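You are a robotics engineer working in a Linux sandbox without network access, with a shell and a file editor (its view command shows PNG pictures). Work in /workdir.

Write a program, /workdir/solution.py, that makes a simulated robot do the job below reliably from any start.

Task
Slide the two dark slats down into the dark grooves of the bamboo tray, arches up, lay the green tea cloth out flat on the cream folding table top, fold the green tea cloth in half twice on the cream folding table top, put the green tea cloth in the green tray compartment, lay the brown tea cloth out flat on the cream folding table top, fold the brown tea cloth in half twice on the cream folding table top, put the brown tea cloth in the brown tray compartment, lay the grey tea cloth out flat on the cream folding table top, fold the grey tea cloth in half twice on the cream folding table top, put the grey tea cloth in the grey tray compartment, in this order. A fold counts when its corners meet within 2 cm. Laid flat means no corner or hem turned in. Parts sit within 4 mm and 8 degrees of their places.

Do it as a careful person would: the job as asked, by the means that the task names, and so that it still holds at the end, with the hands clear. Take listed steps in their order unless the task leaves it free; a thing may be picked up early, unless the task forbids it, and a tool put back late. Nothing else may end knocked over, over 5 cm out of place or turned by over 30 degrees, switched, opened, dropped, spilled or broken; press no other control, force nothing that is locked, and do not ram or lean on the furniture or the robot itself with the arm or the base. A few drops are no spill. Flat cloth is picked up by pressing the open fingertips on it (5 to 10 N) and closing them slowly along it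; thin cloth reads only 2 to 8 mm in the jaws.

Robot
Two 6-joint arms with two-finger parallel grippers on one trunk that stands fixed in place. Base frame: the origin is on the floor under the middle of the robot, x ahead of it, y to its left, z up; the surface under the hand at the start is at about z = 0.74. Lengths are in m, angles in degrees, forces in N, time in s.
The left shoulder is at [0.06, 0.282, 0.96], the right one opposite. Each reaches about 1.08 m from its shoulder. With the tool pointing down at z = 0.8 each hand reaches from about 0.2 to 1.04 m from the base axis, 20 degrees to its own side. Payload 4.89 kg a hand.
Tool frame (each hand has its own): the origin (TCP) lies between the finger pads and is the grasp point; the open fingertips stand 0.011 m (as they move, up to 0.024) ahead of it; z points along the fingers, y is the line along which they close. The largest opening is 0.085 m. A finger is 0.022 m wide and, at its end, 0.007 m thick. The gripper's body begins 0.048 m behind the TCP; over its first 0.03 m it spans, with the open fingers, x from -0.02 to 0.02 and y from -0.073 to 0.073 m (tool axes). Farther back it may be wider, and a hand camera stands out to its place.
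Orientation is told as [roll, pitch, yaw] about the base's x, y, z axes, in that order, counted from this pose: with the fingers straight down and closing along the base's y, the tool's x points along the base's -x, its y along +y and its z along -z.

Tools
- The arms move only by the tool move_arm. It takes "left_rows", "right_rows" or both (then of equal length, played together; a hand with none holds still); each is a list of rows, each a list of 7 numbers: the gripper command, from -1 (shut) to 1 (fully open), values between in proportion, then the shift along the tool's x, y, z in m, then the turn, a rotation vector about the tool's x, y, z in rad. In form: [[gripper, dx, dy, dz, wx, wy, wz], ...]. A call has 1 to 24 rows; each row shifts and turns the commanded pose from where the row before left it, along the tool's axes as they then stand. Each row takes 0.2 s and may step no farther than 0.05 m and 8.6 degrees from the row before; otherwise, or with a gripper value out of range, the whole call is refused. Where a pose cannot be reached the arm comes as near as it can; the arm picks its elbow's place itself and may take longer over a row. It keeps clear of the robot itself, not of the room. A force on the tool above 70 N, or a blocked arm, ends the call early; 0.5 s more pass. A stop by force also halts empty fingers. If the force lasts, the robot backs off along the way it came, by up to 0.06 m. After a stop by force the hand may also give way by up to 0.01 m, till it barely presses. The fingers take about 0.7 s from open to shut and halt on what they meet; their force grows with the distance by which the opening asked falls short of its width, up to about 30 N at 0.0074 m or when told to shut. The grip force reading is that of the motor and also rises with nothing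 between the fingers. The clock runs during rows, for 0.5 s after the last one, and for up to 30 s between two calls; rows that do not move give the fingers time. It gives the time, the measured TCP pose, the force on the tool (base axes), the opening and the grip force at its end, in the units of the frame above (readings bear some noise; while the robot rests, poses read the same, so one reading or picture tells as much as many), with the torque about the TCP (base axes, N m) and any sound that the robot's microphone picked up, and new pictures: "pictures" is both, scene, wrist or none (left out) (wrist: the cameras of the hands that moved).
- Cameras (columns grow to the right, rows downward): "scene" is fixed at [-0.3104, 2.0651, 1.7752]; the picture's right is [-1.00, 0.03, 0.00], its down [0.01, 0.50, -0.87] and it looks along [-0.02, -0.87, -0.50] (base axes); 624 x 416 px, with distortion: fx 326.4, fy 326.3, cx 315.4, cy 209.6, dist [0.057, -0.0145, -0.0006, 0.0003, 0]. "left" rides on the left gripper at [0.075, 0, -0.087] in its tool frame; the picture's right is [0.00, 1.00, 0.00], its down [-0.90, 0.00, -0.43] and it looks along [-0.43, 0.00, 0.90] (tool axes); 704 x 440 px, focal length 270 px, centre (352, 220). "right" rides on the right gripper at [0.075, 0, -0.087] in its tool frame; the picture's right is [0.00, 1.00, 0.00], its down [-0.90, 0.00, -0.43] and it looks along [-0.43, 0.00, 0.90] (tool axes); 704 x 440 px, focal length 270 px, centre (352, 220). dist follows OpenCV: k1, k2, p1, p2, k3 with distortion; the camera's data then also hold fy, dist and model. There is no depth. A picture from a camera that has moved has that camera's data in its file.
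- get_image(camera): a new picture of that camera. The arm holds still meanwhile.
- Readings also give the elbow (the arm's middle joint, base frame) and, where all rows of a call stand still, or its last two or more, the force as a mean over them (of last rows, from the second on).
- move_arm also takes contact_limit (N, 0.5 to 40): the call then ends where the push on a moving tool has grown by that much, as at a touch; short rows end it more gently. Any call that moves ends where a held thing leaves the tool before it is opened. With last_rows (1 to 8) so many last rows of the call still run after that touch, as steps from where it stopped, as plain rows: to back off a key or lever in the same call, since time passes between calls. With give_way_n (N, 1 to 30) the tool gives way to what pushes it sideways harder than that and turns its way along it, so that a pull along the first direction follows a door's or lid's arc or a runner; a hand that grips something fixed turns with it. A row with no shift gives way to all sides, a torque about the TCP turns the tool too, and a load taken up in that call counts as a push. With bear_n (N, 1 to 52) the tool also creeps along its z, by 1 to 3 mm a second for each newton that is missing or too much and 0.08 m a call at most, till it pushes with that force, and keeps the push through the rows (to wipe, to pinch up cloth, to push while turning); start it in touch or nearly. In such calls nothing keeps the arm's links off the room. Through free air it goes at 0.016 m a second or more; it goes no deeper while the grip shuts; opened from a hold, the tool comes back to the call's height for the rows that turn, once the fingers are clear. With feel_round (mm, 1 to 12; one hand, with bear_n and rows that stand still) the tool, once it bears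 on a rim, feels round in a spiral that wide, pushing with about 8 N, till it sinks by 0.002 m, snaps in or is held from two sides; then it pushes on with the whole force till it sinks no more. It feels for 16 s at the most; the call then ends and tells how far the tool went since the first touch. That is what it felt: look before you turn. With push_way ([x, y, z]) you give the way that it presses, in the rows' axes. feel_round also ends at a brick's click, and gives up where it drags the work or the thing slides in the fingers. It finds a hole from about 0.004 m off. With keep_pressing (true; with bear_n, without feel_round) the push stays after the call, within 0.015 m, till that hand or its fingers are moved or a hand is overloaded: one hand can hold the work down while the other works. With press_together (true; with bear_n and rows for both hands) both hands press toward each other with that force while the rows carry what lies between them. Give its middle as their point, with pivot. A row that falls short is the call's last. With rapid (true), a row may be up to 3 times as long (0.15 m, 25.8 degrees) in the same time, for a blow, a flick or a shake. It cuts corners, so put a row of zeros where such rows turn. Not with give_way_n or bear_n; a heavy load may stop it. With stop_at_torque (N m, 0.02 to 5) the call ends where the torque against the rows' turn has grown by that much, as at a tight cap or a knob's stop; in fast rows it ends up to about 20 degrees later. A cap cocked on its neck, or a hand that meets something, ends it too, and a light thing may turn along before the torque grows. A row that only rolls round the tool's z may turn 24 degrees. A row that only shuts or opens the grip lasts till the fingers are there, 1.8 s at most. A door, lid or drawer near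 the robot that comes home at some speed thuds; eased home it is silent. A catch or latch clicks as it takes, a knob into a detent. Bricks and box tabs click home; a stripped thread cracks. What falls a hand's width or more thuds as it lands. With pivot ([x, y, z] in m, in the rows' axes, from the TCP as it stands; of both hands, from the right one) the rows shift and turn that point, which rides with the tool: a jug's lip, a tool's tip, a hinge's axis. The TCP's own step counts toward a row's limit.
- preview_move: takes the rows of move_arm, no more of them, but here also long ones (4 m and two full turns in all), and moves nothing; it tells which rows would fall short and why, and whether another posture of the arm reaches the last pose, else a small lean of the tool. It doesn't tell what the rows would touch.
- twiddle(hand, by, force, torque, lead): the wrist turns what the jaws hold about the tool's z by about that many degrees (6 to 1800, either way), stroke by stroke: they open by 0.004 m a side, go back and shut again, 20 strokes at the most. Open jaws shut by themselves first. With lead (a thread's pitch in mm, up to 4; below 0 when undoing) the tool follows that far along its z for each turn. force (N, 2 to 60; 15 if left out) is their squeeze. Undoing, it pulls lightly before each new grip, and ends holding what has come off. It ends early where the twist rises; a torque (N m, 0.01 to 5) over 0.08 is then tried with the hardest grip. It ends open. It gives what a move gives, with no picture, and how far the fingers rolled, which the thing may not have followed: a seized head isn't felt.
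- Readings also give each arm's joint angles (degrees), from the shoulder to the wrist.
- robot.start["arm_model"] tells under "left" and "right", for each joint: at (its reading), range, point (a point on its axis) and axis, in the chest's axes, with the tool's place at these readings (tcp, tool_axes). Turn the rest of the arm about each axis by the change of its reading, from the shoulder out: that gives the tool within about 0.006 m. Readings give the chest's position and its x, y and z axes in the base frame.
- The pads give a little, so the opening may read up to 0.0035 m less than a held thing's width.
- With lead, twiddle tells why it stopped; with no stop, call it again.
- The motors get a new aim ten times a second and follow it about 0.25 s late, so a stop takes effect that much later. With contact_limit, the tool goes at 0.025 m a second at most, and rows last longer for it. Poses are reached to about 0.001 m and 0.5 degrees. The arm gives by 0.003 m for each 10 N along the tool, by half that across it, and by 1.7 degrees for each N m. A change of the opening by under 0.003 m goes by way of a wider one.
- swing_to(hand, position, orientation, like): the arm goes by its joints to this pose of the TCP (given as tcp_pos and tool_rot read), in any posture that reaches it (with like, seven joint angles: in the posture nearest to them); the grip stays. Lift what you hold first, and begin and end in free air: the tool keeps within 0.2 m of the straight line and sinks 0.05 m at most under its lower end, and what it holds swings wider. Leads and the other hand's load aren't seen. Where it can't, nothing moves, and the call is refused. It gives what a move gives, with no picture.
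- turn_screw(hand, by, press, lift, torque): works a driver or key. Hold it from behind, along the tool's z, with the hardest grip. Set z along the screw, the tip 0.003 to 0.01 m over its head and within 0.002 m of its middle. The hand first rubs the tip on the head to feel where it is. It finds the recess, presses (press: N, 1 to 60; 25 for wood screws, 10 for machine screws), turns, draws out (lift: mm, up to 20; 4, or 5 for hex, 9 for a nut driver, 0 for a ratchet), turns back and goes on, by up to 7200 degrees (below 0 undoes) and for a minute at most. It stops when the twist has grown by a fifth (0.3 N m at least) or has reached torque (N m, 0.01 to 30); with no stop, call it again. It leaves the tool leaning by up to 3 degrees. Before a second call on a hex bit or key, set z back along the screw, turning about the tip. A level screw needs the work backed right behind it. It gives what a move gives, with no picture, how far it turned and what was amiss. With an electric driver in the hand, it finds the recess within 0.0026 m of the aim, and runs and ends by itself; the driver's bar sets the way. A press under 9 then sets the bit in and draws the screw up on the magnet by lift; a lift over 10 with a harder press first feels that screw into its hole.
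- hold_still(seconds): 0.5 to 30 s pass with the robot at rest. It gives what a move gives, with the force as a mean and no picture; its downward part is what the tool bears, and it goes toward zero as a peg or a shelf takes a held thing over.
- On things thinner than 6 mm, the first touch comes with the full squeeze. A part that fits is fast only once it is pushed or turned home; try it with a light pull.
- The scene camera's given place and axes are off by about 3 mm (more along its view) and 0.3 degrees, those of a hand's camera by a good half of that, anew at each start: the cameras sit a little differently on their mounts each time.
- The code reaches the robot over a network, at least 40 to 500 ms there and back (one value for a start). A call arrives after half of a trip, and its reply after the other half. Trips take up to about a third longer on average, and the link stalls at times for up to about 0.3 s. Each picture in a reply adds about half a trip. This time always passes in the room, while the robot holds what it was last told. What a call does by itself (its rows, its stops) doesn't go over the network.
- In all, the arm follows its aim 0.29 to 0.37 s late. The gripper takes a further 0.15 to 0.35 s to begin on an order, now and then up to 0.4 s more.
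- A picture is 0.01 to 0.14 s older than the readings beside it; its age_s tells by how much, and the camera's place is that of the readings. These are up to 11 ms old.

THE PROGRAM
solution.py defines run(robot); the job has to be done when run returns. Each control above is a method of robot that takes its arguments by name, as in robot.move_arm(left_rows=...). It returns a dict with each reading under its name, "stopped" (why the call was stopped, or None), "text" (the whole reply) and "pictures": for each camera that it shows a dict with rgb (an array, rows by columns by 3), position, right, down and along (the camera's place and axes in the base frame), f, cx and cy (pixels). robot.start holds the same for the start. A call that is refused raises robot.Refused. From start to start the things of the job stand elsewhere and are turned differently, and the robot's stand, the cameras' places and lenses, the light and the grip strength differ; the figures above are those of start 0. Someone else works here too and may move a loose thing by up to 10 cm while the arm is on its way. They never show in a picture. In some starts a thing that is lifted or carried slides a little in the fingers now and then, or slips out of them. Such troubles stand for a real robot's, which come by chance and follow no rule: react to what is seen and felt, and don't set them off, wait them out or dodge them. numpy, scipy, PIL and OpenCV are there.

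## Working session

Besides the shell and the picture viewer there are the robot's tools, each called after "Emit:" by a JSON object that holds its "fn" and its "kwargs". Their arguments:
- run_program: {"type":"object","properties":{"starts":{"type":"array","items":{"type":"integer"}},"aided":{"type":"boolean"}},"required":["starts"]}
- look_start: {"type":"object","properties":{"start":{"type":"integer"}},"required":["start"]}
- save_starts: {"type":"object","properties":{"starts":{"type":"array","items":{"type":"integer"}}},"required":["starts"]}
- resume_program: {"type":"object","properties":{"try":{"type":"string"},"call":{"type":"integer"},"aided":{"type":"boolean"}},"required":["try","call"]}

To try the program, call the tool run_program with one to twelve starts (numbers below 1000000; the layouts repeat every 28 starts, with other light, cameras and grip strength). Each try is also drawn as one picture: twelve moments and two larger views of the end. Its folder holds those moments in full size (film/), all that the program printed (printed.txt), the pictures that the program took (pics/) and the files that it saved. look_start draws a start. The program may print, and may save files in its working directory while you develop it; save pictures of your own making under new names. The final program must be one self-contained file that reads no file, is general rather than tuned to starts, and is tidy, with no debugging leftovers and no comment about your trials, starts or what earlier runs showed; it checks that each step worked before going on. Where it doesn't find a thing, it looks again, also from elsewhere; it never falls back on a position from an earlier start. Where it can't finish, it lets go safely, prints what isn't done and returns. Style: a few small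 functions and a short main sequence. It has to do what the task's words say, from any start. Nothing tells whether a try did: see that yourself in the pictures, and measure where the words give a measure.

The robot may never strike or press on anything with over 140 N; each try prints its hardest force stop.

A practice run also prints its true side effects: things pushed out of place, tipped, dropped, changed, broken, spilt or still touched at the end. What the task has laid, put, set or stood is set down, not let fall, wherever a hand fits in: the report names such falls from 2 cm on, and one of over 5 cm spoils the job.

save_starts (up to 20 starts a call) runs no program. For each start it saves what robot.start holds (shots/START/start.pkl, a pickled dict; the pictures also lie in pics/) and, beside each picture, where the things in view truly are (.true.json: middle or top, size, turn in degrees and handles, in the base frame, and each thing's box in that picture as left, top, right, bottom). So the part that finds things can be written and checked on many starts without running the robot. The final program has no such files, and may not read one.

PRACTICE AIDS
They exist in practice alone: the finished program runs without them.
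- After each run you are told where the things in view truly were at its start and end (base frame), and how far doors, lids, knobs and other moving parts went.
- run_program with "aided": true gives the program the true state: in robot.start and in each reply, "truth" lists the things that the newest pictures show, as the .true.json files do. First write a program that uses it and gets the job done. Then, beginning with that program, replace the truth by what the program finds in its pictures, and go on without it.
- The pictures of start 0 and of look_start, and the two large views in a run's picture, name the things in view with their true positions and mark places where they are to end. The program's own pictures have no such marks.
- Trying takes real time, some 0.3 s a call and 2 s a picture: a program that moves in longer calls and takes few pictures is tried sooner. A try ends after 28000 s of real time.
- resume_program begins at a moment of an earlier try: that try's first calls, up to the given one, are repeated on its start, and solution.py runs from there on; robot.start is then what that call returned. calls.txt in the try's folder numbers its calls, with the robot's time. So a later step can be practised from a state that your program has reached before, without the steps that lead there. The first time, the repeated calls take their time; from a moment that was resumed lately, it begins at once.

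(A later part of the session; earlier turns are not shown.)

```bash
cd /workdir; cat dev/p5_fold.py dev/p6_main.py dev/dbg.py dev/e18.py
```

```text
# ---------------------------------------------------------------- folding

# The fingertips' way down with a hanging fold: distance from its end, height and lean.
FIRST_SLOPE = ((0.205, 0.135, 0), (0.14, 0.095, 10), (0.09, 0.06, 25), (0.05, 0.028, 43), (0.02, 0.011, 43), (0, 0.008, 43))
SECOND_SLOPE = ((0.205, 0.135, 38), (0.145, 0.095, 38), (0.095, 0.06, 40), (0.05, 0.028, 43), (0.02, 0.012, 43), (0, 0.009, 43))


def is_rectangle(cloth, angle, size):
    """Whether the layers lie on each other so that they fill a rectangle of that size."""
    if cloth.outline is None:
        return False
    box, corners = cloth.corners(angle)
    sides = np.array([dist(corners[k].xy, corners[k - 1].xy) for k in range(4)])
    log('rect?', (box.size * 1000).round(), (sides * 1000).round(), round(box.angle), cloth.area / box.size.prod())  #dbg
    return np.all(np.abs(box.size - size) < 0.028) and cloth.area > 0.77 * box.size.prod()


def carried(p, old, new):
    """The pose that is to the new box as p is to the old one."""
    return np.r_[new.place(*old.local(p[:2])), p[2], p[3] + new.angle - old.angle, old.axes @ p[4:] @ new.axes]


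def stepped(goals, old, new, steps):
    """Each hand's poses at these (distance, height, lean) along the new box, from its place in it."""
    return {hand: [leaning(shifted(carried(p, old, new), along * new.axes[0], height), lean * new.axes[0])
                   for along, height, lean in steps] for hand, p in goals.items()}


def lay_doubled(arms, goals, line, new, slope, gap):
    """Lifts the pinched fold line till both halves hang, and draws them down the slope till the line is at the new box."""
    along, height, lean = slope[0]
    ways = {hand: [] for hand in goals}
    for share in np.linspace(0, 1, 4):
        frame = Box(line.centre + share * (new.place(along, 0) - line.centre), line.angle + share * (new.angle - line.angle), line.size)
        for hand, way in stepped(goals, line, frame, [(0, height, share * lean)]).items():
            ways[hand] += way
    if not (arms.move(ways, step=0.035) and arms.move(stepped(goals, line, new, slope[1:]), step=0.03)):
        return False
    if len(holding(arms, goals)) < 2:
        return False
    arms.play({hand: [shifted(arms.aim[hand], 0.36 * gap * k * new.axes[0], 0.36 * gap * k) for k in (0.3, 0.7, 1, 1, 1)]
               for hand in goals}, dict.fromkeys(goals, gap))
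    return arms.move(stepped(goals, line, new, ((-0.03, 0.015, 43), (-0.04, 0.035, 43))), step=0.01)


def fold_first(arms, scene, cloth):
    """Doubles the flat cloth across its stripes, between the middles of two hems; gives the strip if it is neat."""
    across = np.degrees(np.angle(grain(cloth.stripes * (cloth.depth > 0.008)))) / 2
    is_turned = abs(wrap(across - scene.spot.angle, 180)) > 45
    log('class', is_turned, METHOD); is_turned &= not METHOD  #dbg
    corners = cloth.corners(scene.spot.angle + 90 * is_turned)[1]
    hems = {'right': cloth.arc(corners[0], corners[3]), 'left': cloth.arc(corners[1], corners[2])}
    middles = {hand: hem[np.argmin(np.abs(np.linalg.norm(hem - hem[0], axis=1) - np.linalg.norm(hem - hem[-1], axis=1)))]
               for hand, hem in hems.items()}
    along = unit(middles['left'] - middles['right'])
    line = Box((middles['left'] + middles['right']) / 2, bearing(along) - 90, (SIDE, SIDE))
    new = Box(scene.spot.place(-0.01, 0.105), scene.spot.angle - 90, line.size)
    goals = edge_poses(scene, {'right': middles['right'] + 0.014 * along, 'left': middles['left'] - 0.014 * along})
    if goals: draw(cloth.plan.name, cloth, list(goals.values()))  #dbg
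    if not goals:
        lift_by_one(arms, scene, cloth, cloth.sharp_points())
    elif len(pinch(arms, goals)) == 2 and lay_doubled(arms, goals, line, new, FIRST_SLOPE, 0.014):
        strip = look_at_cloth(arms, scene, new.place(0.065, 0), 0.36)
        return strip if is_rectangle(strip, scene.spot.angle, (SIDE, SIDE / 2)) else None
    put_down(arms, scene)


def pinch_layers(arms, goals):
    """Pinches up both layers of the strip; if only the upper one comes, spreads it again and tries once more."""
    for is_last in (False, True):
        if len(pinch(arms, goals, gap=0.042, force=10)) < 2:
            return False
        if is_last or arms.width('left') + arms.width('right') > 0.0047:
            return True
        arms.move({hand: [raised(p, 0.006)] for hand, p in goals.items()}, step=0.01)
        smooth_out(arms, goals, 0.046)


def fold_second(arms, scene, strip):
    """Doubles the strip across its middle, with the left hand leaning away from the right; gives the square if it is neat."""
    box, corners = strip.corners(scene.spot.angle)
    line = Box(np.mean([tip.xy for tip in corners], 0), bearing(corners[1].xy + corners[2].xy - corners[0].xy - corners[3].xy), box.size)
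    row = line.place(0, np.arange(-0.1, 0.1, 0.001))
    row = row[strip.plan.at(strip.depth, row) > 0.009]
    line.centre = row.mean(0)
    for lean in range(6, 40, 2):
        goals = {'right': tilted(row[5], line.angle + 90, 0), 'left': tilted(row[-1], line.angle - 90, lean)}
        if room_between(goals, 0.042) > 0.017:
            break
    draw(strip.plan.name, strip, list(goals.values())); log('room', lean, [reaches(h, p) for h, p in goals.items()])  #dbg
    new = Box(scene.spot.place(-0.035, 0.04), scene.spot.angle, line.size)
    if pinch_layers(arms, goals) and lay_doubled(arms, goals, line, new, SECOND_SLOPE, 0.018):
        return look_at_square(arms, scene)
    put_down(arms, scene)


def look_at_square(arms, scene):
    square = look_at_cloth(arms, scene, scene.spot.place(0.03, 0.04), 0.28)
    side_photo(arms, scene, square)  #dbg
    return square if is_rectangle(square, scene.spot.angle, (SIDE / 2, SIDE / 2)) else None


def take_folded(arms, scene, square):
    """Pins the folded cloth with one finger and scoops up its last fold with the other; True if all layers are held."""
    arms.travel({'left': scene.park['left']})
    with suppress(Trouble):
        sight_tray(arms, scene, scene.places[scene.colour])
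    for gap in SCOOPS:
        arms.travel({'left': scene.park['left']})
        box = box_round(square.outline, scene.spot.angle)
        row = box.place(np.arange(-0.1, 0.1, 0.001), 0)
        edge = row[square.plan.at(square.depth, row) > 0.0005][0]
        goal = pose(edge + (gap / 2 - 0.004) * box.axes[0], 0.003, box.angle - 90, 5 * box.axes[0])
        draw(square.plan.name, square, [goal]); log('scoop', gap)  #dbg
        approach(arms, {'right': goal}, gap)
        nip(arms, {'right': 0.5 * box.axes[0]}, gap, 8)
        if 0.0027 < arms.width('right') < 0.0055:
            return arms.move({'right': [raised(arms.aim['right'], 0.15)]}, step=0.03)
        low = raised(arms.aim['right'], -0.018)
        arms.move({'right': [low]}, step=0.01)
        arms.play({'right': [shifted(low, -share * gap / 2 * box.axes[0]) for share in (0, 0, 0.25, 0.5, 0.75, 1)]},
                  {'right': gap * np.array([0.25, 0.5, 0.75, 1, 1, 1])})
        square = look_at_square(arms, scene)
        if not square:
            break
    return False


def put_in_tray(arms, scene):
    """Draws the hanging square over the tray's rim into its compartment, with the fingers trailing."""
    tray, along = scene.tray, scene.places[scene.colour]
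    path = [pose(tray.place(across, along), height, tray.angle - 90, lean * tray.axes[0]) for across, height, lean in
            ((0.125, 0.15, 0), (0.08, 0.11, 7), (0.025, 0.07, 13), (-0.02, 0.038, 20), (-0.037, 0.024, 20), (-0.035, 0.016, 20))]
    if lay(arms, {'right': path}) and holding(arms, ['right']):
        let_go(arms, ['right'], 0.018)
        arms.move({'right': [shifted(path[-1], -0.015 * tray.axes[0], 0.02)]}, step=0.01)
    put_down(arms, scene)


def stripes(plan):
    ridges = cv2.morphologyEx(-plan.dark, cv2.MORPH_TOPHAT, disc(5))
    return opened(plan.seen & (ridges > 0.3) & ~plan.tint('bamboo'), 1)


def is_in_tray(arms, scene):
    """Whether the cloth lies within its compartment with its stripes straight and side by side."""
    room = Box(scene.tray.place(0, scene.places[scene.colour]), scene.tray.angle, (TRAY[0] - 0.012, PITCH - 0.015))
    plan = look(arms, 'right', room.centre, OVERHEAD, room.angle, 0.2, FLOOR)
    lines = stripes(plan) & room.holds(plan.xy)
    order = abs(grain(lines))
    spilt = opened(plan.tint(scene.colour) & room.holds(plan.xy, 0.04) & (np.abs(room.local(plan.xy)[..., 0]) > TRAY[0] / 2), 3)
    log(plan.name, 'intray', lines.sum(), order, spilt.sum())  #dbg
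    return lines.sum() > 400 and order > 0.75 and spilt.sum() < 50


# ---------------------------------------------------------------- the job

class Scene:
    """What has been found so far."""

    def __init__(self):
        self.basket = self.home = None


def put_away(arms, scene, colour):
    """Lays that cloth out, folds it twice and puts it in its compartment; what comes out untidy is done again."""
    scene.colour, scene.is_new = colour, True
    laid = None
    for _ in range(12):
        laid = fetch(arms, scene) if laid is None else []
        cloth = flatten(arms, scene, laid)
        if cloth is None:
            laid = None
            continue
        log('FLAT', arms.reply['time_s'])  #dbg
        strip = fold_first(arms, scene, cloth)
        square = strip and fold_second(arms, scene, strip)
        log('FOLDED', bool(strip), bool(square), arms.reply['time_s'])  #dbg
        if square and take_folded(arms, scene, square):
            put_in_tray(arms, scene)
            if is_in_tray(arms, scene):
                log('PLACED', arms.reply['time_s'])  #dbg
                return
            laid = None
    raise Trouble(f'the {colour} cloth does not come out neatly folded')


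def survey_table(arms, scene):
    """Finds the table and the basket, and draws the basket up beside the tray."""
    find_table(arms, scene)
    plan_work(scene)
    find_basket(arms, scene, scene.tray.place(0.25, 0.04))
    scene.home = scene.basket
    slide_basket(arms, scene, scene.near, 1, 0.1)


def put_basket_back(arms, scene):
    slide_basket(arms, scene, scene.near, -1, 0.13)
    slide_basket(arms, scene, scene.home, 1, 0.1)
import os, re, sys, time, pickle
np.set_printoptions(precision=3, suppress=True, linewidth=200)
_LOG = [None, 0]
def START(): return int(re.search(r'start(\d+)', os.getcwd()).group(1))
def log(*a):
    if _LOG[0] is None: _LOG[0] = open('log.txt', 'w', buffering=1)
    print(*[round(float(x), 3) if isinstance(x, (float, np.floating)) else x for x in a], file=_LOG[0])
def log_call(s, paths, rows, t0, s0):
    s.calls += 1
    m = f"  #{s.calls} t{s.reply['time_s']:.0f} n{len(list(rows.values())[0])} {s.reply['time_s']-s0:.1f}/{time.time()-t0:.0f}s"
    for h in paths:
        w = s.where(h); e = np.round((w[:3] - s.aim[h][:3]) * 1000).astype(int)
        m += f" {h[0].upper()} {w[0]:.3f} {w[1]:.3f} h{w[2]-TABLE_Z:.3f} y{w[3]:.0f} l{np.hypot(*w[4:]):.0f}" + (f" e{e}" if abs(e).max() > 2 else '') + f" w{s.width(h)*1000:.1f}"
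        if np.linalg.norm(s.force(h)) > 2: m += f" F{s.force(h)}"
    n = len(next(iter(paths.values())))
    room = min(room_between({h: paths[h][k] if h in paths else s.aim[h] for h in SHOULDER}, 0.04) for k in range(n))
    if room < 0.0: m += f' ROOM {room:.3f}'
    if s.reply['stopped']: m += ' STOP ' + s.reply['stopped'][11:100]
    log(m)
def keep(tag, **data):
    _LOG[1] += 1
    for v in data.values():
        if isinstance(v, dict) and 'rgb' in v: pass
    pickle.dump(data, open(f'k{_LOG[1]:03d}_{tag}.pkl', 'wb'))
    return f'k{_LOG[1]:03d}_{tag}'
def draw(name, cloth, marks=(), corners=()):
    pl = cloth.plan; im = pl.rgb * (205 / np.percentile(pl.rgb[pl.seen], 88)); im[~pl.seen] *= 0.6
    im = np.ascontiguousarray(np.clip(im, 0, 255).astype(np.uint8)[..., ::-1])
    P = lambda xy: tuple(int(v) for v in np.round((np.array(xy)[:2] - pl.origin) / pl.cell))
    if cloth.outline is not None:
        for p in cloth.outline[::4]: im[P(p)[1], P(p)[0]] = (0, 255, 255)
    for c in corners:
        col = (0, 0, 255) if c.score > 0.45 else (255, 0, 0)
        cv2.putText(im, f'{min(c.score,.99):.2f}'[1:], P(c.xy + 0.022 * unit(c.xy - cloth.outline.mean(0)) + [-0.014, 0.005]), 0, 0.55, col, 2)
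    for m in marks:
        if len(m) == 6:
            c = m[:2] - 0.011 * unit(m[4:]) * min(1, np.hypot(*m[4:]) / 10)
            for sg in (1, -1): q = c + sg * (PINCH / 2 + 0.0035) * heading(m[3] + 90); cv2.line(im, P(q - 0.011 * heading(m[3])), P(q + 0.011 * heading(m[3])), (255, 0, 255), 2)
        else: cv2.circle(im, P(m), 4, (255, 0, 255), 2)
    cv2.imwrite(name + '.jpg', im)
def truth(reply, name): return [x for x in reply['truth'] if x['name'] == name]
METHOD = 0
def side_photo(arms, scene, sq):
    if sq.outline is None: return
    box = box_round(sq.outline, 45)
    if box.size.max() > 0.18: return
    p = pose(box.place(box.size[0] / 2 - 0.03, -0.025), 0.05, box.angle - 180, -45 * box.axes[0])
    arms.travel({'left': p}, {'left': OPEN}, clear=0.09); arms.move({'left': [p]}, rest=1); log(keep('end', pic=arms.picture('left'), box=vars(box)))
    arms.travel({'left': scene.park['left']})
    p = pose(box.place(0.02, -box.size[1] / 2 + 0.03), 0.05, box.angle + 90, 45 * box.axes[1])
    arms.travel({'right': p}, {'right': OPEN}, clear=0.09); arms.move({'right': [p]}, rest=1); log(keep('side', pic=arms.picture('right'), box=vars(box)))
CAP = 1e9
class Cap(Exception): pass
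def check_time(arms):
    if arms.reply['time_s'] > CAP: raise Cap()

ORDER = list(range(249, 261))

def run(robot):
    global CAP, METHOD, is_in_tray, is_flat, SCOOPS, check_time, is_rectangle
    A = Arms(robot); sc = Scene(); n = ORDER.index(START()) if START() in ORDER else 1
    log(time.ctime()); t0 = time.time()
    def check_time(arms):
        if time.time() - t0 > 56 * 60: raise Cap()
    real, flat, rect = is_in_tray, is_flat, is_rectangle
    is_in_tray = lambda *a: real(*a) or True
    is_flat = lambda cloth, angle, slack: flat(cloth, angle, min(1, 0.3 + 2 * slack))
    is_rectangle = lambda cloth, angle, size: rect(cloth, angle, size) or (size[0] < 0.2 and cloth.outline is not None and cloth.area < 0.35 * SIDE ** 2)
    find_tray(A, sc)
    try:
        seat_slats(A, sc)
        survey_table(A, sc)
        for k, colour in enumerate(COLOURS):
            METHOD = (n + k) % 2; SCOOPS = ((0.035, 0.027, 0.035), (0.027, 0.035, 0.027))[(n // 2 + k) % 2]
            log('VARIANT', METHOD, SCOOPS[0])
            if time.time() - t0 < 46 * 60: put_away(A, sc, colour)
    except (Cap, Trouble) as e:
        log('END', repr(e)); print(repr(e))
    log(time.ctime())
```

```bash
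cd /workdir; cat dev/p3_clothsee.py dev/p4_cloth.py
```

```text
# ---------------------------------------------------------------- seeing cloth

SIDE = 0.245                        # of a tea cloth
STRIPE = 0.0175                     # from a hem to the stripe along it


def grain(lines):
    """A complex number: its size, up to 1, tells how parallel the lines are; its angle is twice the bearing across them."""
    down, right = np.gradient(cv2.GaussianBlur(lines * 1., (0, 0), 2))
    slope = right + 1j * down
    return (slope ** 2).sum() / max(1e-9, (abs(slope) ** 2).sum())


class Tip:
    """A point of a cloth's outline; score tells how much it looks like a corner of the cloth itself."""

    def __init__(self, index, xy, inward, angle):
        self.index, self.xy, self.inward, self.angle = index, xy, inward, angle
        self.score, self.held = 0., False


class Cloth:
    """What one picture shows of a cloth, given the cells that have its colour."""

    def __init__(self, plan, cells):
        self.plan, self.mask = plan, ndimage.binary_fill_holes(blob(cells, 7, 2))
        self.area = self.mask.sum() * plan.cell ** 2
        self.outline = plan.outline(self.mask) if self.area > 0.002 else None
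        self.depth = cv2.distanceTransform(self.mask.astype(np.uint8), cv2.DIST_L2, 5) * plan.cell
        if self.outline is not None:
            ridges = cv2.morphologyEx(-plan.dark, cv2.MORPH_TOPHAT, disc(7))
            self.stripes = np.clip(ridges / max(0.1, np.percentile(ridges[self.mask], 95)) * 2 - 0.4, 0, 1)

    def corner_fit(self, xy, inward):
        """How well the picture of a corner, with its stripe, fits near that place and bearing."""
        run = np.arange(0.006, 0.043, 0.004)
        beside = lambda *offsets: np.array([[(a, b) for a in run] for b in offsets])
        edges = [np.concatenate([beside(b), beside(b)[..., ::-1]]) for b in (0.004, -0.004)]
        shifts = np.stack(np.meshgrid(*[np.arange(-0.004, 0.0041, 0.002)] * 2), -1).reshape(-1, 1, 1, 2)
        best = (0, inward)
        for handed, turn, spread in product((1, -1), range(-15, 16, 5), (39, 45, 51)):
            frame = np.array([heading(inward + turn - spread * handed), heading(inward + turn + spread * handed)])
            read = lambda layer, lines: self.plan.at(layer, xy + shifts + lines @ frame)
            inside, outside = (read(self.depth, lines).clip(0, 0.001).mean((1, 2)) * 1000 for lines in edges)
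            stripe = read(self.stripes, beside(STRIPE - 0.002, STRIPE + 0.002)).max(1).mean(1)
            plain = 1 - read(self.stripes, beside(0.006, STRIPE + 0.011, STRIPE + 0.02)).mean((1, 2))
            best = max(best, ((inside ** 3 * (1 - outside) ** 2 * stripe ** 2 * plain ** 3).max(), inward + turn))
        return best

    def point(self, index):
        back, ahead = (self.outline[(index + k) % len(self.outline)] - self.outline[index] for k in (-18, 18))
        angle = (bearing(ahead) - bearing(back)) % 360
        return Tip(index, self.outline[index], bearing(back) + angle / 2, angle)

    def sharp_points(self):
        points = [self.point(k) for k in range(len(self.outline))]
        angles = np.array([point.angle + 1e-6 * point.index for point in points])
        tips = [points[k] for k in np.flatnonzero(angles == ndimage.minimum_filter1d(angles, 31, mode='wrap'))
                if angles[k] < 135]
        for tip in tips:
            tip.score, tip.inward = self.corner_fit(tip.xy, tip.inward)
        return tips

    def corners(self, angle):
        """The box round the cloth, and the points of the outline that lie farthest into its corners, in turn."""
        box = box_round(self.outline, angle)
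        return box, [self.point(np.argmax(self.outline @ heading(box.angle + turn))) for turn in (135, 45, -45, -135)]

    def arc(self, a, b):
        """The shorter stretch of the outline between two of its points."""
        low, high = sorted((a.index, b.index))
        return min(self.outline[low:high + 1], np.vstack([self.outline[high:], self.outline[:low + 1]]), key=len)

    def bow(self, a, b):
        """How far the outline strays from the straight line between two of its points."""
        return np.abs((self.arc(a, b) - a.xy) @ heading(bearing(b.xy - a.xy) + 90)).max()

    def pinch_place(self, xy, across, gap, inset):
        """The place nearest to xy at which both open fingertips, closing along across, stand on cloth."""
        places = xy + np.stack(np.meshgrid(*[np.arange(-0.05, 0.051, 0.0015)] * 2), -1).reshape(-1, 2)
        reach = (gap / 2 + 0.0035) * heading(across)
        depth = np.minimum(*(self.plan.at(self.depth, places + side * reach) for side in (1, -1)))
        return places[np.argmin(np.linalg.norm(places - xy, axis=1) + 20 * np.maximum(0, inset - depth))]


# ---------------------------------------------------------------- handling cloth

PINCH = 0.035                       # the opening with which cloth is pinched up
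INSET = 0.007                       # of the fingertips from its edge
HOLDING = 0.0012                    # the least opening with cloth in the jaws
HANG = 0.36                         # the height at which a cloth held by a corner is off the table
RANDOM = np.random.default_rng(0)


def clear_of(box, height, hand, p, gap):
    middles, radii = balls(hand, p, gap)
    aside = np.linalg.norm(np.maximum(0, np.abs(box.local(middles[:, :2])) - box.size / 2), axis=1)
    above = middles[:, 2] - TABLE_Z
    return np.all((np.hypot(aside, np.maximum(0, above - height)) > radii + 0.002) & (above > radii - 0.004))


def tilted(xy, yaw, tilt):
    """The pose in which both fingertips touch the table at xy, leaning that far along their width."""
    edge = 0.011 * np.sign(tilt) * min(1, abs(tilt) / 10)
    return pose(xy + edge * np.cos(np.radians(tilt)) * heading(yaw), edge * np.sin(np.radians(tilt)), yaw,
                tilt * heading(yaw))


def table_pose(scene, hand, xy, yaw):
    """The most upright pose with that yaw whose two fingertips touch the table at xy, or None."""
    outward = np.sign(heading(yaw) @ (xy - SHOULDER[hand][:2]))
    for tilt in outward * np.arange(0, 40, 3):
        p = tilted(xy, yaw, tilt)
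        if reaches(hand, raised(p, 0.01)):
            return p if all(clear_of(box, 0.04, hand, p, PINCH + 0.006) for box in (scene.basket, scene.shelf)) else None


def table_poses(scene, hand, place, ridge):
    """(cost, pose) for each way round in which the hand can pinch up a ridge of nearly that bearing."""
    found = []
    for yaw in wrap(ridge, 180) + np.array([-180, 0, 180]):
        options = [(np.inf, None)]
        for turn in sorted(range(-60, 61, 10), key=abs):
            p = table_pose(scene, hand, place(yaw + turn), yaw + turn) if abs(turn) / 2 < options[-1][0] else None
            if p is not None and abs(turn) / 2 + np.hypot(*p[4:]) < options[-1][0]:
                options.append((abs(turn) / 2 + np.hypot(*p[4:]), p))
        found += options[1:][-1:]
    return found


def tip_poses(scene, hand, cloth, tip, ridge):
    return table_poses(scene, hand, lambda yaw: cloth.pinch_place(tip.xy, yaw + 90, PINCH, INSET), ridge)


def holding(arms, hands):
    return [hand for hand in hands if arms.width(hand) > HOLDING]


def press(arms, gaps, slides, force):
    """Keeps the fingertips pressed on the table while they open or shut and slide by these steps."""
    paths = {hand: [arms.aim[hand] + np.r_[step, 0, 0.1 * (k % 2), 0, 0] for k, step in enumerate(steps)]
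             for hand, steps in slides.items()}
    arms.play(paths, dict.fromkeys(paths, gaps), bear_n=force)


def approach(arms, goals, gap):
    arms.travel(goals, dict.fromkeys(goals, gap), clear=0.07)
    arms.move({hand: [raised(p, 0.025), raised(p, 0.004)] for hand, p in goals.items()}, step=0.03)


def give(goals, hand):
    """The way in which a closing hand yields towards the other one, so that the cloth between them isn't stretched."""
    line = unit(np.mean([p[:2] for p in goals.values()], 0) - goals[hand][:2])
    return line * abs(line @ heading(goals[hand][3] + 90))


def nip(arms, yields, gap, force):
    """Presses the open fingertips down, closes them slowly and lifts a little; each hand yields by a share of its stroke."""
    gaps = np.r_[[gap] * 4, np.linspace(gap, 0, int(gap / 0.004)), 0, 0]
    press(arms, gaps, {hand: np.outer(gap - np.r_[gap, gap, gaps[:-2]], way) for hand, way in yields.items()}, force)
    arms.move({hand: [raised(arms.aim[hand], 0.025)] for hand in yields}, rest=1)
    log('pinch', {h: round(arms.width(h) * 1000, 1) for h in yields})  #dbg


def pinch(arms, goals, inward=None, gap=PINCH, force=7):
    """Pinches the cloth up at these poses, if need be again and farther inward; gives the hands that then hold it."""
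    approach(arms, goals, gap)
    empty = list(goals)
    for retry in range(3):
        if retry:
            arms.play({hand: [arms.aim[hand]] * 3 for hand in empty}, dict.fromkeys(empty, gap))
            deeper = {hand: 0.004 * retry * heading(inward[hand]) if inward else (0, 0) for hand in empty}
            arms.move({hand: [shifted(goals[hand], deeper[hand], height) for height in (0.02, 0.004)] for hand in empty})
        nip(arms, {hand: 0.3 * give(goals, hand) for hand in empty}, gap, min(10, force + 1.5 * retry))
        empty = [hand for hand in goals if arms.width(hand) <= HOLDING]
        if not empty:
            break
    return holding(arms, goals)


def lay_path(end, way, length, run=0.):
    """The slope along which hanging cloth is lowered, so that it trails behind the hand and is dragged by run."""
    slope = [(length + 0.025 + run, length + 0.02), (length - 0.01 + 0.3 * run, length - 0.02),
             (0.48 * length, 0.52 * length), (0.025, 0.04), (-0.004, 0.018), (0, 0.004)]
    return [shifted(end, -back * way, height) for back, height in slope]


def lay(arms, paths):
    if any(np.linalg.norm(in_reach(hand, path[0])[:3] - arms.aim[hand][:3]) > 0.03 for hand, path in paths.items()):
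        if not arms.move({hand: path[:1] for hand, path in paths.items()}):
            return False
    return arms.move(paths, step=0.03)


def let_go(arms, hands, gap=0.035):
    arms.play({hand: [raised(arms.aim[hand], 0.002)] * 4 for hand in hands}, dict.fromkeys(hands, gap))


def smooth_out(arms, hands, gap=PINCH + 0.008):
    """Opens the fingers along the cloth, which spreads what they had pinched up."""
    gaps = np.r_[0, 0, 0, np.linspace(0, gap, 7)[1:], gap, gap]
    held = {hand: arms.aim[hand] for hand in hands}
    press(arms, gaps, {hand: np.outer(np.r_[0, 0, gaps[:-2]] / -2, give(held, hand)) for hand in hands}, 2.5)


def hang(arms, scene, hand, inward=None):
    """Lifts the cloth till it hangs free from that hand; gives the path for laying it out towards the front."""
    here, way = arms.aim[hand], scene.spot.angle + 75
    end = pose(scene.spot.place(0.04, 0.1), 0.002, here[3] if inward is None else here[3] + way + 180 - inward)
    azimuth = arm_plane(hand, end)[0]
    end[3] = azimuth + wrap(end[3] - azimuth)
    path = lay_path(end, heading(way), HANG - 0.04)
    path[0] = raised(path[0], 0.04)
    arms.move({hand: [pose(here, HANG, here[3], here[4:]), path[0]]})
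    return path


def drag(arms, hand, path):
    """Lays the hanging cloth out along the path; gives a list with the held corner's place and score."""
    laid = lay(arms, {hand: path})
    let_go(arms, [hand])
    return [(path[-1], 1.)] if laid else []


def put_down(arms, scene):
    """Lowers whatever the hands still hold on to the free part of the table."""
    hands = [hand for hand in holding(arms, SHOULDER) if arms.gap[hand] == 0]
    if len(hands) == 1:
        arms.travel({hand: scene.park[hand] for hand in SHOULDER if hand not in hands})
        return drag(arms, hands[0], hang(arms, scene, hands[0]))
    if hands:
        ends = laid_poses(scene, arms.aim, 0)
        swing(arms, {hand: raised(p, 0.15) for hand, p in ends.items()}, 0.02)
        arms.move({hand: [raised(p, 0.012)] for hand, p in ends.items()})
        let_go(arms, hands)
    return []


def laid_poses(scene, held, sense):
    """Where the two hands end if they lay the cloth down towards the table's front (1) or its back (-1)."""
    span, turn = dist(*held.values()), scene.spot.angle - wrap(bearing(held['left'] - held['right']) - 90) - 90
    return {hand: pose(scene.spot.place(along - 0.085, sense * (SIDE / 2 - 0.02)), 0.001, held[hand][3] + turn)
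            for hand, along in (('right', 0), ('left', span))}


def swing(arms, ends, height):
    """Takes the two hands up and over to their poses, keeping the distance between them."""
    held = dict(arms.aim)
    span, angle = dist(*held.values()), bearing(held['left'] - held['right'])
    turn = wrap(bearing(ends['left'] - ends['right']) - angle)
    ways = {hand: [raised(p, height)] for hand, p in held.items()}
    for share in np.linspace(0.25, 1, 4):
        right, left = (ways[hand][0] + share * (ends[hand] - ways[hand][0]) for hand in ('right', 'left'))
        left[:2] = right[:2] + span * heading(angle + share * turn)
        ways['right'].append(right)
        ways['left'].append(left)
    return arms.move(ways)


def over_edge(scene, path):
    """The path with a start from which the cloth's lower hem is drawn over the table's front edge."""
    out = scene.table.size[1] / 2 + 0.035 - scene.table.local(path[-1][:2])[1]
    way = scene.table.axes[1]
    return [shifted(path[-1], back * way, height) for back, height in
            ((out, SIDE), (out, SIDE - 0.11), (0.13, 0.11))] + path[-3:]


def spread(arms, scene, sense):
    """With the cloth in both hands: lifts it, pulls its upper edge taut and lays it down."""
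    way, along = sense * scene.spot.axes[1], scene.spot.axes[0]
    ends = laid_poses(scene, arms.aim, sense)
    log('sense', sense, [round(wrap(p[3] - scene.spot.angle, 180)) for p in ends.values()])  #dbg
    if not swing(arms, {hand: shifted(end, -0.24 * way, SIDE + 0.01) for hand, end in ends.items()}, 0.16):
        return None
    span = dist(*arms.aim.values())
    if (arms.force('right') - arms.force('left'))[:2] @ along < 4:
        arms.move({'left': [shifted(arms.aim['left'], (0.33 - span) * along)], 'right': [arms.aim['right']]},
                  step=0.005, contact_limit=2.5)
    if len(holding(arms, SHOULDER)) < 2:
        return None
    span = dist(arms.where('left'), arms.where('right')) - 0.008
    log('span', span)  #dbg
    ends['left'][:2] = ends['right'][:2] + span * along
    paths = {hand: lay_path(end, way, SIDE - 0.02, 0.06) for hand, end in ends.items()}
    if sense < 0 and span < SIDE - 0.01:
        paths = {hand: over_edge(scene, path) for hand, path in paths.items()}
    if not lay(arms, paths):
        return None
    smooth_out(arms, ends)
    return ends


def look_at_cloth(arms, scene, xy=None, height=0.46):
    xy = scene.spot.place(0.025, -0.03) if xy is None else xy
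    for _ in range(2):
        plan = look(arms, 'left', xy, height, scene.spot.angle - 180, 0.3, others={'right': scene.park['right']})
        free = (scene.table.holds(plan.xy, -0.004) & (scene.basket.local(plan.xy)[..., 0] < -BASKET[0] / 2 - 0.004)
                & (scene.shelf.local(plan.xy)[..., 0] > scene.shelf.size[0] / 2 + 0.004))
        cloth = Cloth(plan, plan.dyed(scene.colour) & free & ~plan.tint('blue'))
        pickle.dump({k: vars(getattr(scene, k)) for k in ('table', 'basket', 'spot', 'shelf')} | {'colour': scene.colour}, open(plan.name + '.scene', 'wb'))  #dbg
        draw(plan.name, cloth); log(plan.name, 'area', cloth.area / SIDE ** 2)  #dbg
        if cloth.outline is None or plan.seen[grown(cloth.mask, 4)].all():
            break
        xy, height = box_round(cloth.outline, 0).centre + 0.02 * scene.spot.axes[0], 0.52
    return cloth


def is_caught(arms, scene, hand):
    """Whether the cloth shows at the same open fingertip from two different places."""
    other, share = 'left' if hand == 'right' else 'right', 1.
    for aside in (0.15, -0.15):
        goal = pose(scene.spot.place(0.18 if hand == 'left' else -0.17, aside - 0.05), HANG, scene.park[hand][3])
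        arms.travel({hand: goal, other: scene.park[other]}, {hand: OPEN})
        here, pic = arms.where(hand), arms.picture(hand)
        plan = Plan(pic, hidden(pic, arms, hand), here, 0.08, here[2] - TABLE_Z + 0.005)
        keep('caught', pic=pic)  #dbg
        cells = plan.dyed(scene.colour) & plan.tint(scene.colour)
        tips = [here[:2] + side * 0.046 * heading(here[3] + 90) for side in (1, -1)]
        share = np.minimum(share, [cells[np.linalg.norm(plan.xy - tip, axis=2) < 0.02].mean() for tip in tips])
    log('caught?', hand, share)  #dbg
    return share.max() > 0.12


def free_fingers(arms, scene):
    """Where the cloth has caught on a finger: lays it down, holds it with the other hand and draws that finger up."""
    goals = {'right': tilted(scene.spot.place(-0.02, -0.06), scene.spot.angle + 90, 0),
             'left': tilted(scene.spot.place(-0.02, 0.06), scene.spot.angle - 90, 9)}
    for hand, other, side in (('left', 'right', 1), ('right', 'left', -1)):
        if is_caught(arms, scene, hand):
            log('CAUGHT', hand)  #dbg
            arms.grip([hand], 0.01)
            lay(arms, {hand: lay_path(raised(goals[hand], 0.01), side * scene.spot.axes[1], 0.25)})
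            pinch(arms, {other: goals[other]}, gap=0.045, force=10)
            arms.move({hand: [raised(goals[hand], HANG)]}, step=0.025)
            put_down(arms, scene)


def pair_worth(cloth, a, b):
    """How sure it is that these two points are neighbouring corners of the cloth."""
    span, (low, high) = dist(a.xy, b.xy), sorted((a.score, b.score))
    hem = np.clip(2 - cloth.bow(a, b) / 0.012, 0, 1) * np.clip((span - 0.7 * SIDE) / (0.2 * SIDE), 0, 1)
    return (low + (0.5 + hem) * high) * (0.15 < span < SIDE + 0.02)


def hem_points(cloth, corner):
    """Points on the two hems that meet in the tip farthest from that corner, a hand's width from the tip if possible."""
    far = cloth.point(np.argmax(np.linalg.norm(cloth.outline - corner.xy, axis=1)))
    found = [far]
    for way in (1, -1):
        points = [cloth.point((far.index + way * k) % len(cloth.outline)) for k in range(5, 200, 5)]
        straight = list(takewhile(lambda point: cloth.bow(far, point) < 0.008 and dist(point.xy, far.xy) < 0.14, points))
        found += straight[-5:-4]
    return sorted(found, key=lambda point: -dist(point.xy, far.xy))


def pair_poses(scene, cloth, a, b):
    """The two tips by hand, the poses for pinching them up and the sense in which the cloth is then laid; or None."""
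    tips = dict(zip(('right', 'left'), (a, b) if (b.xy - a.xy) @ heading(scene.spot.angle + 45) > 0 else (b, a)))
    across = heading(bearing(tips['left'].xy - tips['right'].xy) - 90)
    sense = np.sign((cloth.plan.xy[cloth.mask].mean(0) - tips['right'].xy) @ across)
    options = []
    for (cost, right), (more, left) in product(*(tip_poses(scene, hand, cloth, tip, bearing(across)) for hand, tip in tips.items())):
        goals = {'right': right, 'left': left}
        ends = laid_poses(scene, goals, sense)
        room = min(room_between(goals, PINCH), room_between(ends, 0.) + 0.01)
        if room > 0.005 and all(abs(p[3] - arm_plane(hand, p)[0]) < 165 for hand, p in ends.items()):
            options.append((cost + more - 200 * min(room, 0.04) + 0.03 * (abs(right[3] - 45) + abs(left[3] + 135)), goals))
    return (tips, min(options, key=lambda option: option[0])[1], sense) if options else None


def choose_pair(scene, cloth, tips, is_cone):
    """pair_poses of the two tips most like neighbouring corners, else of a corner just laid and a hem point."""
    is_open = cloth.area > 0.75 * SIDE ** 2
    options = []
    for a, b in combinations(tips, 2):
        worth = pair_worth(cloth, a, b)
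        found = worth > 1 and (is_open or not (a.held and b.held)) and pair_poses(scene, cloth, a, b)
        if found:
            forward, again = found[2] > 0, a.held and b.held
            options.append((worth - 0.4 * forward - (0.5 + forward) * again + 0.1 * RANDOM.normal(), found))
    best = max(options, key=lambda option: option[0], default=(0, None))
    log('worth', best[0])  #dbg
    held = [tip for tip in tips if tip.held]
    if is_cone and held and not is_open and not (best[1] and min(tip.score for tip in best[1][0].values()) > 0.5):
        log('CONE')  #dbg
        return next(filter(None, (pair_poses(scene, cloth, held[0], point) for point in hem_points(cloth, held[0]))), best[1])
    return best[1]


def lift_by_one(arms, scene, cloth, tips):
    """Hangs the cloth up by its plainest corner and lays it out; gives what drag gives, or None if none is in reach."""
    for tip in sorted(tips, key=lambda tip: 0.1 * RANDOM.normal() - tip.score + 0.5 * tip.held + tip.angle / 500):
        for hand in ('right', 'left'):
            options = [option for turn in ((90,) if tip.angle < 68 else (45, -45))
                       for option in tip_poses(scene, hand, cloth, tip, tip.inward + turn)]
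            if options:
                goal = min(options, key=lambda option: option[0] + 0.03 * abs(option[1][3] - arms.aim[hand][3]))[1]
                draw(cloth.plan.name, cloth, [goal], tips); log('single', hand, tip.score)  #dbg
                if hand == 'right':
                    arms.travel({'left': scene.park['left']})
                if not pinch(arms, {hand: goal}, {hand: tip.inward}):
                    return []
                return [(place, tip.score) for place, _ in drag(arms, hand, hang(arms, scene, hand, tip.inward))]
    return None


def lift_by_two(arms, scene, tips, goals, sense):
    """Lifts the cloth by two tips and lays it down again; gives where they then lie, each with its score."""
    log('pair', [(round(float(t.score), 2), round(t.angle)) for t in tips.values()], sense)  #dbg
    ends = len(pinch(arms, goals, {hand: tip.inward for hand, tip in tips.items()})) == 2 and spread(arms, scene, sense)
    return [(ends[hand], tips[hand].score) for hand in ends] if ends else put_down(arms, scene)


def edge_poses(scene, places):
    """Poses at these two places, with the fingers closing across the line between them and the cameras outward."""
    angle = bearing(places['left'] - places['right'])
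    goals = {hand: table_pose(scene, hand, xy, angle - 180 * (hand == 'left')) for hand, xy in places.items()}
    return None if any(p is None for p in goals.values()) else goals


def pull_straight(arms, scene, cloth, sense):
    """Draws the cloth along by the corners that lie opposite its laid edge, which unrolls what is turned under."""
    box, corners = cloth.corners(scene.spot.angle)
    pair = (corners[3], corners[2]) if sense > 0 else (corners[0], corners[1])
    goals = edge_poses(scene, {hand: tip.xy + 0.022 * heading(tip.inward) for hand, tip in zip(('right', 'left'), pair)})
    if goals:
        draw(cloth.plan.name, cloth, list(goals.values())); log('pull')  #dbg
        approach(arms, goals, 0.)
        steps = np.r_[0, 0, 0, np.linspace(0, 1, 7)]
        press(arms, 0., {hand: np.outer(steps, box.place(side * 0.003, -sense * 0.04) - box.centre)
                         for hand, side in (('right', -1), ('left', 1))}, 3)


def bad_corners(cloth, angle, slack=0.):
    """The numbers of the corners that are turned in or crumpled, the worst first."""
    box, corners = cloth.corners(angle)
    middle = cloth.plan.xy[cloth.mask].mean(0)
    bad = [k for k, tip in enumerate(corners) if dist(tip.xy, middle) < (0.625 if tip.angle < 106 + 6 * slack else 0.665) * SIDE
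           or cloth.corner_fit(tip.xy, tip.inward)[0] < 0.85 - 0.2 * slack]
    return sorted(bad, key=lambda k: dist(corners[k].xy, middle))


def is_flat(cloth, angle, slack):
    box, corners = cloth.corners(angle)
    sides = [dist(corners[k].xy, corners[k - 1].xy) for k in range(4)]
    log('flat?', np.array(sides), np.array([c.angle for c in corners]).round(), box.size, box.angle)  #dbg
    return (cloth.area > (0.945 - 0.015 * slack) * SIDE ** 2 and min(sides) > SIDE - 0.018 - 0.002 * slack
            and not bad_corners(cloth, angle, slack))


def rate_tips(scene, cloth, laid, is_stuck):
    """The tips to choose from, with those just laid marked; where a corner stays bad, the four corners favour it."""
    tips = cloth.corners(scene.spot.angle)[1] if is_stuck else cloth.sharp_points()
    if is_stuck:
        log('STUCK')  #dbg
        bad = bad_corners(cloth, scene.spot.angle, 1)
        for k, tip in enumerate(tips):
            tip.score, tip.inward = RANDOM.uniform(0.6, 1) + (k in bad), bearing(cloth.outline.mean(0) - tip.xy)
    for place, score in laid:
        tip = min(tips, key=lambda tip: dist(tip.xy, place))
        if dist(tip.xy, place) < 0.06:
            tip.held, tip.score = True, max(tip.score, 0.6 * score)
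    return tips


def flatten(arms, scene, laid):
    """Lifts and lays the cloth by ever better points till it lies flat; gives what is then seen of it, or None if it is lost."""
    tries, close_calls, sense = 0, 0, 0
    for _ in range(50):
        cloth = look_at_cloth(arms, scene)
        if cloth.outline is None or laid is None:
            return None
        share = cloth.area / SIDE ** 2
        if is_flat(cloth, scene.spot.angle, min(1, close_calls / 6)):
            return cloth
        check_time(arms)  #dbg
        close_calls += share > 0.9
        if sense and share > 0.82:
            pull_straight(arms, scene, cloth, sense)
            laid, sense = [(shifted(place, -sense * 0.03 * scene.spot.axes[1]), score) for place, score in laid], 0
            continue
        tips = rate_tips(scene, cloth, laid, share > 0.85 and close_calls > 5 and RANDOM.random() < 0.6)
        tries = 0 if share > 0.75 else tries + 1
        choice = tries <= 3 and choose_pair(scene, cloth, tips, len(laid) == 1)
        if choice:
            draw(cloth.plan.name, cloth, list(choice[1].values()), tips)  #dbg
            laid = lift_by_two(arms, scene, *choice)
            sense = choice[2] if len(laid) == 2 else 0
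        else:
            laid, tries, sense = lift_by_one(arms, scene, cloth, tips), 0, 0
        if not laid:
            free_fingers(arms, scene)
    raise Trouble(f'the {scene.colour} cloth does not come to lie flat')
```

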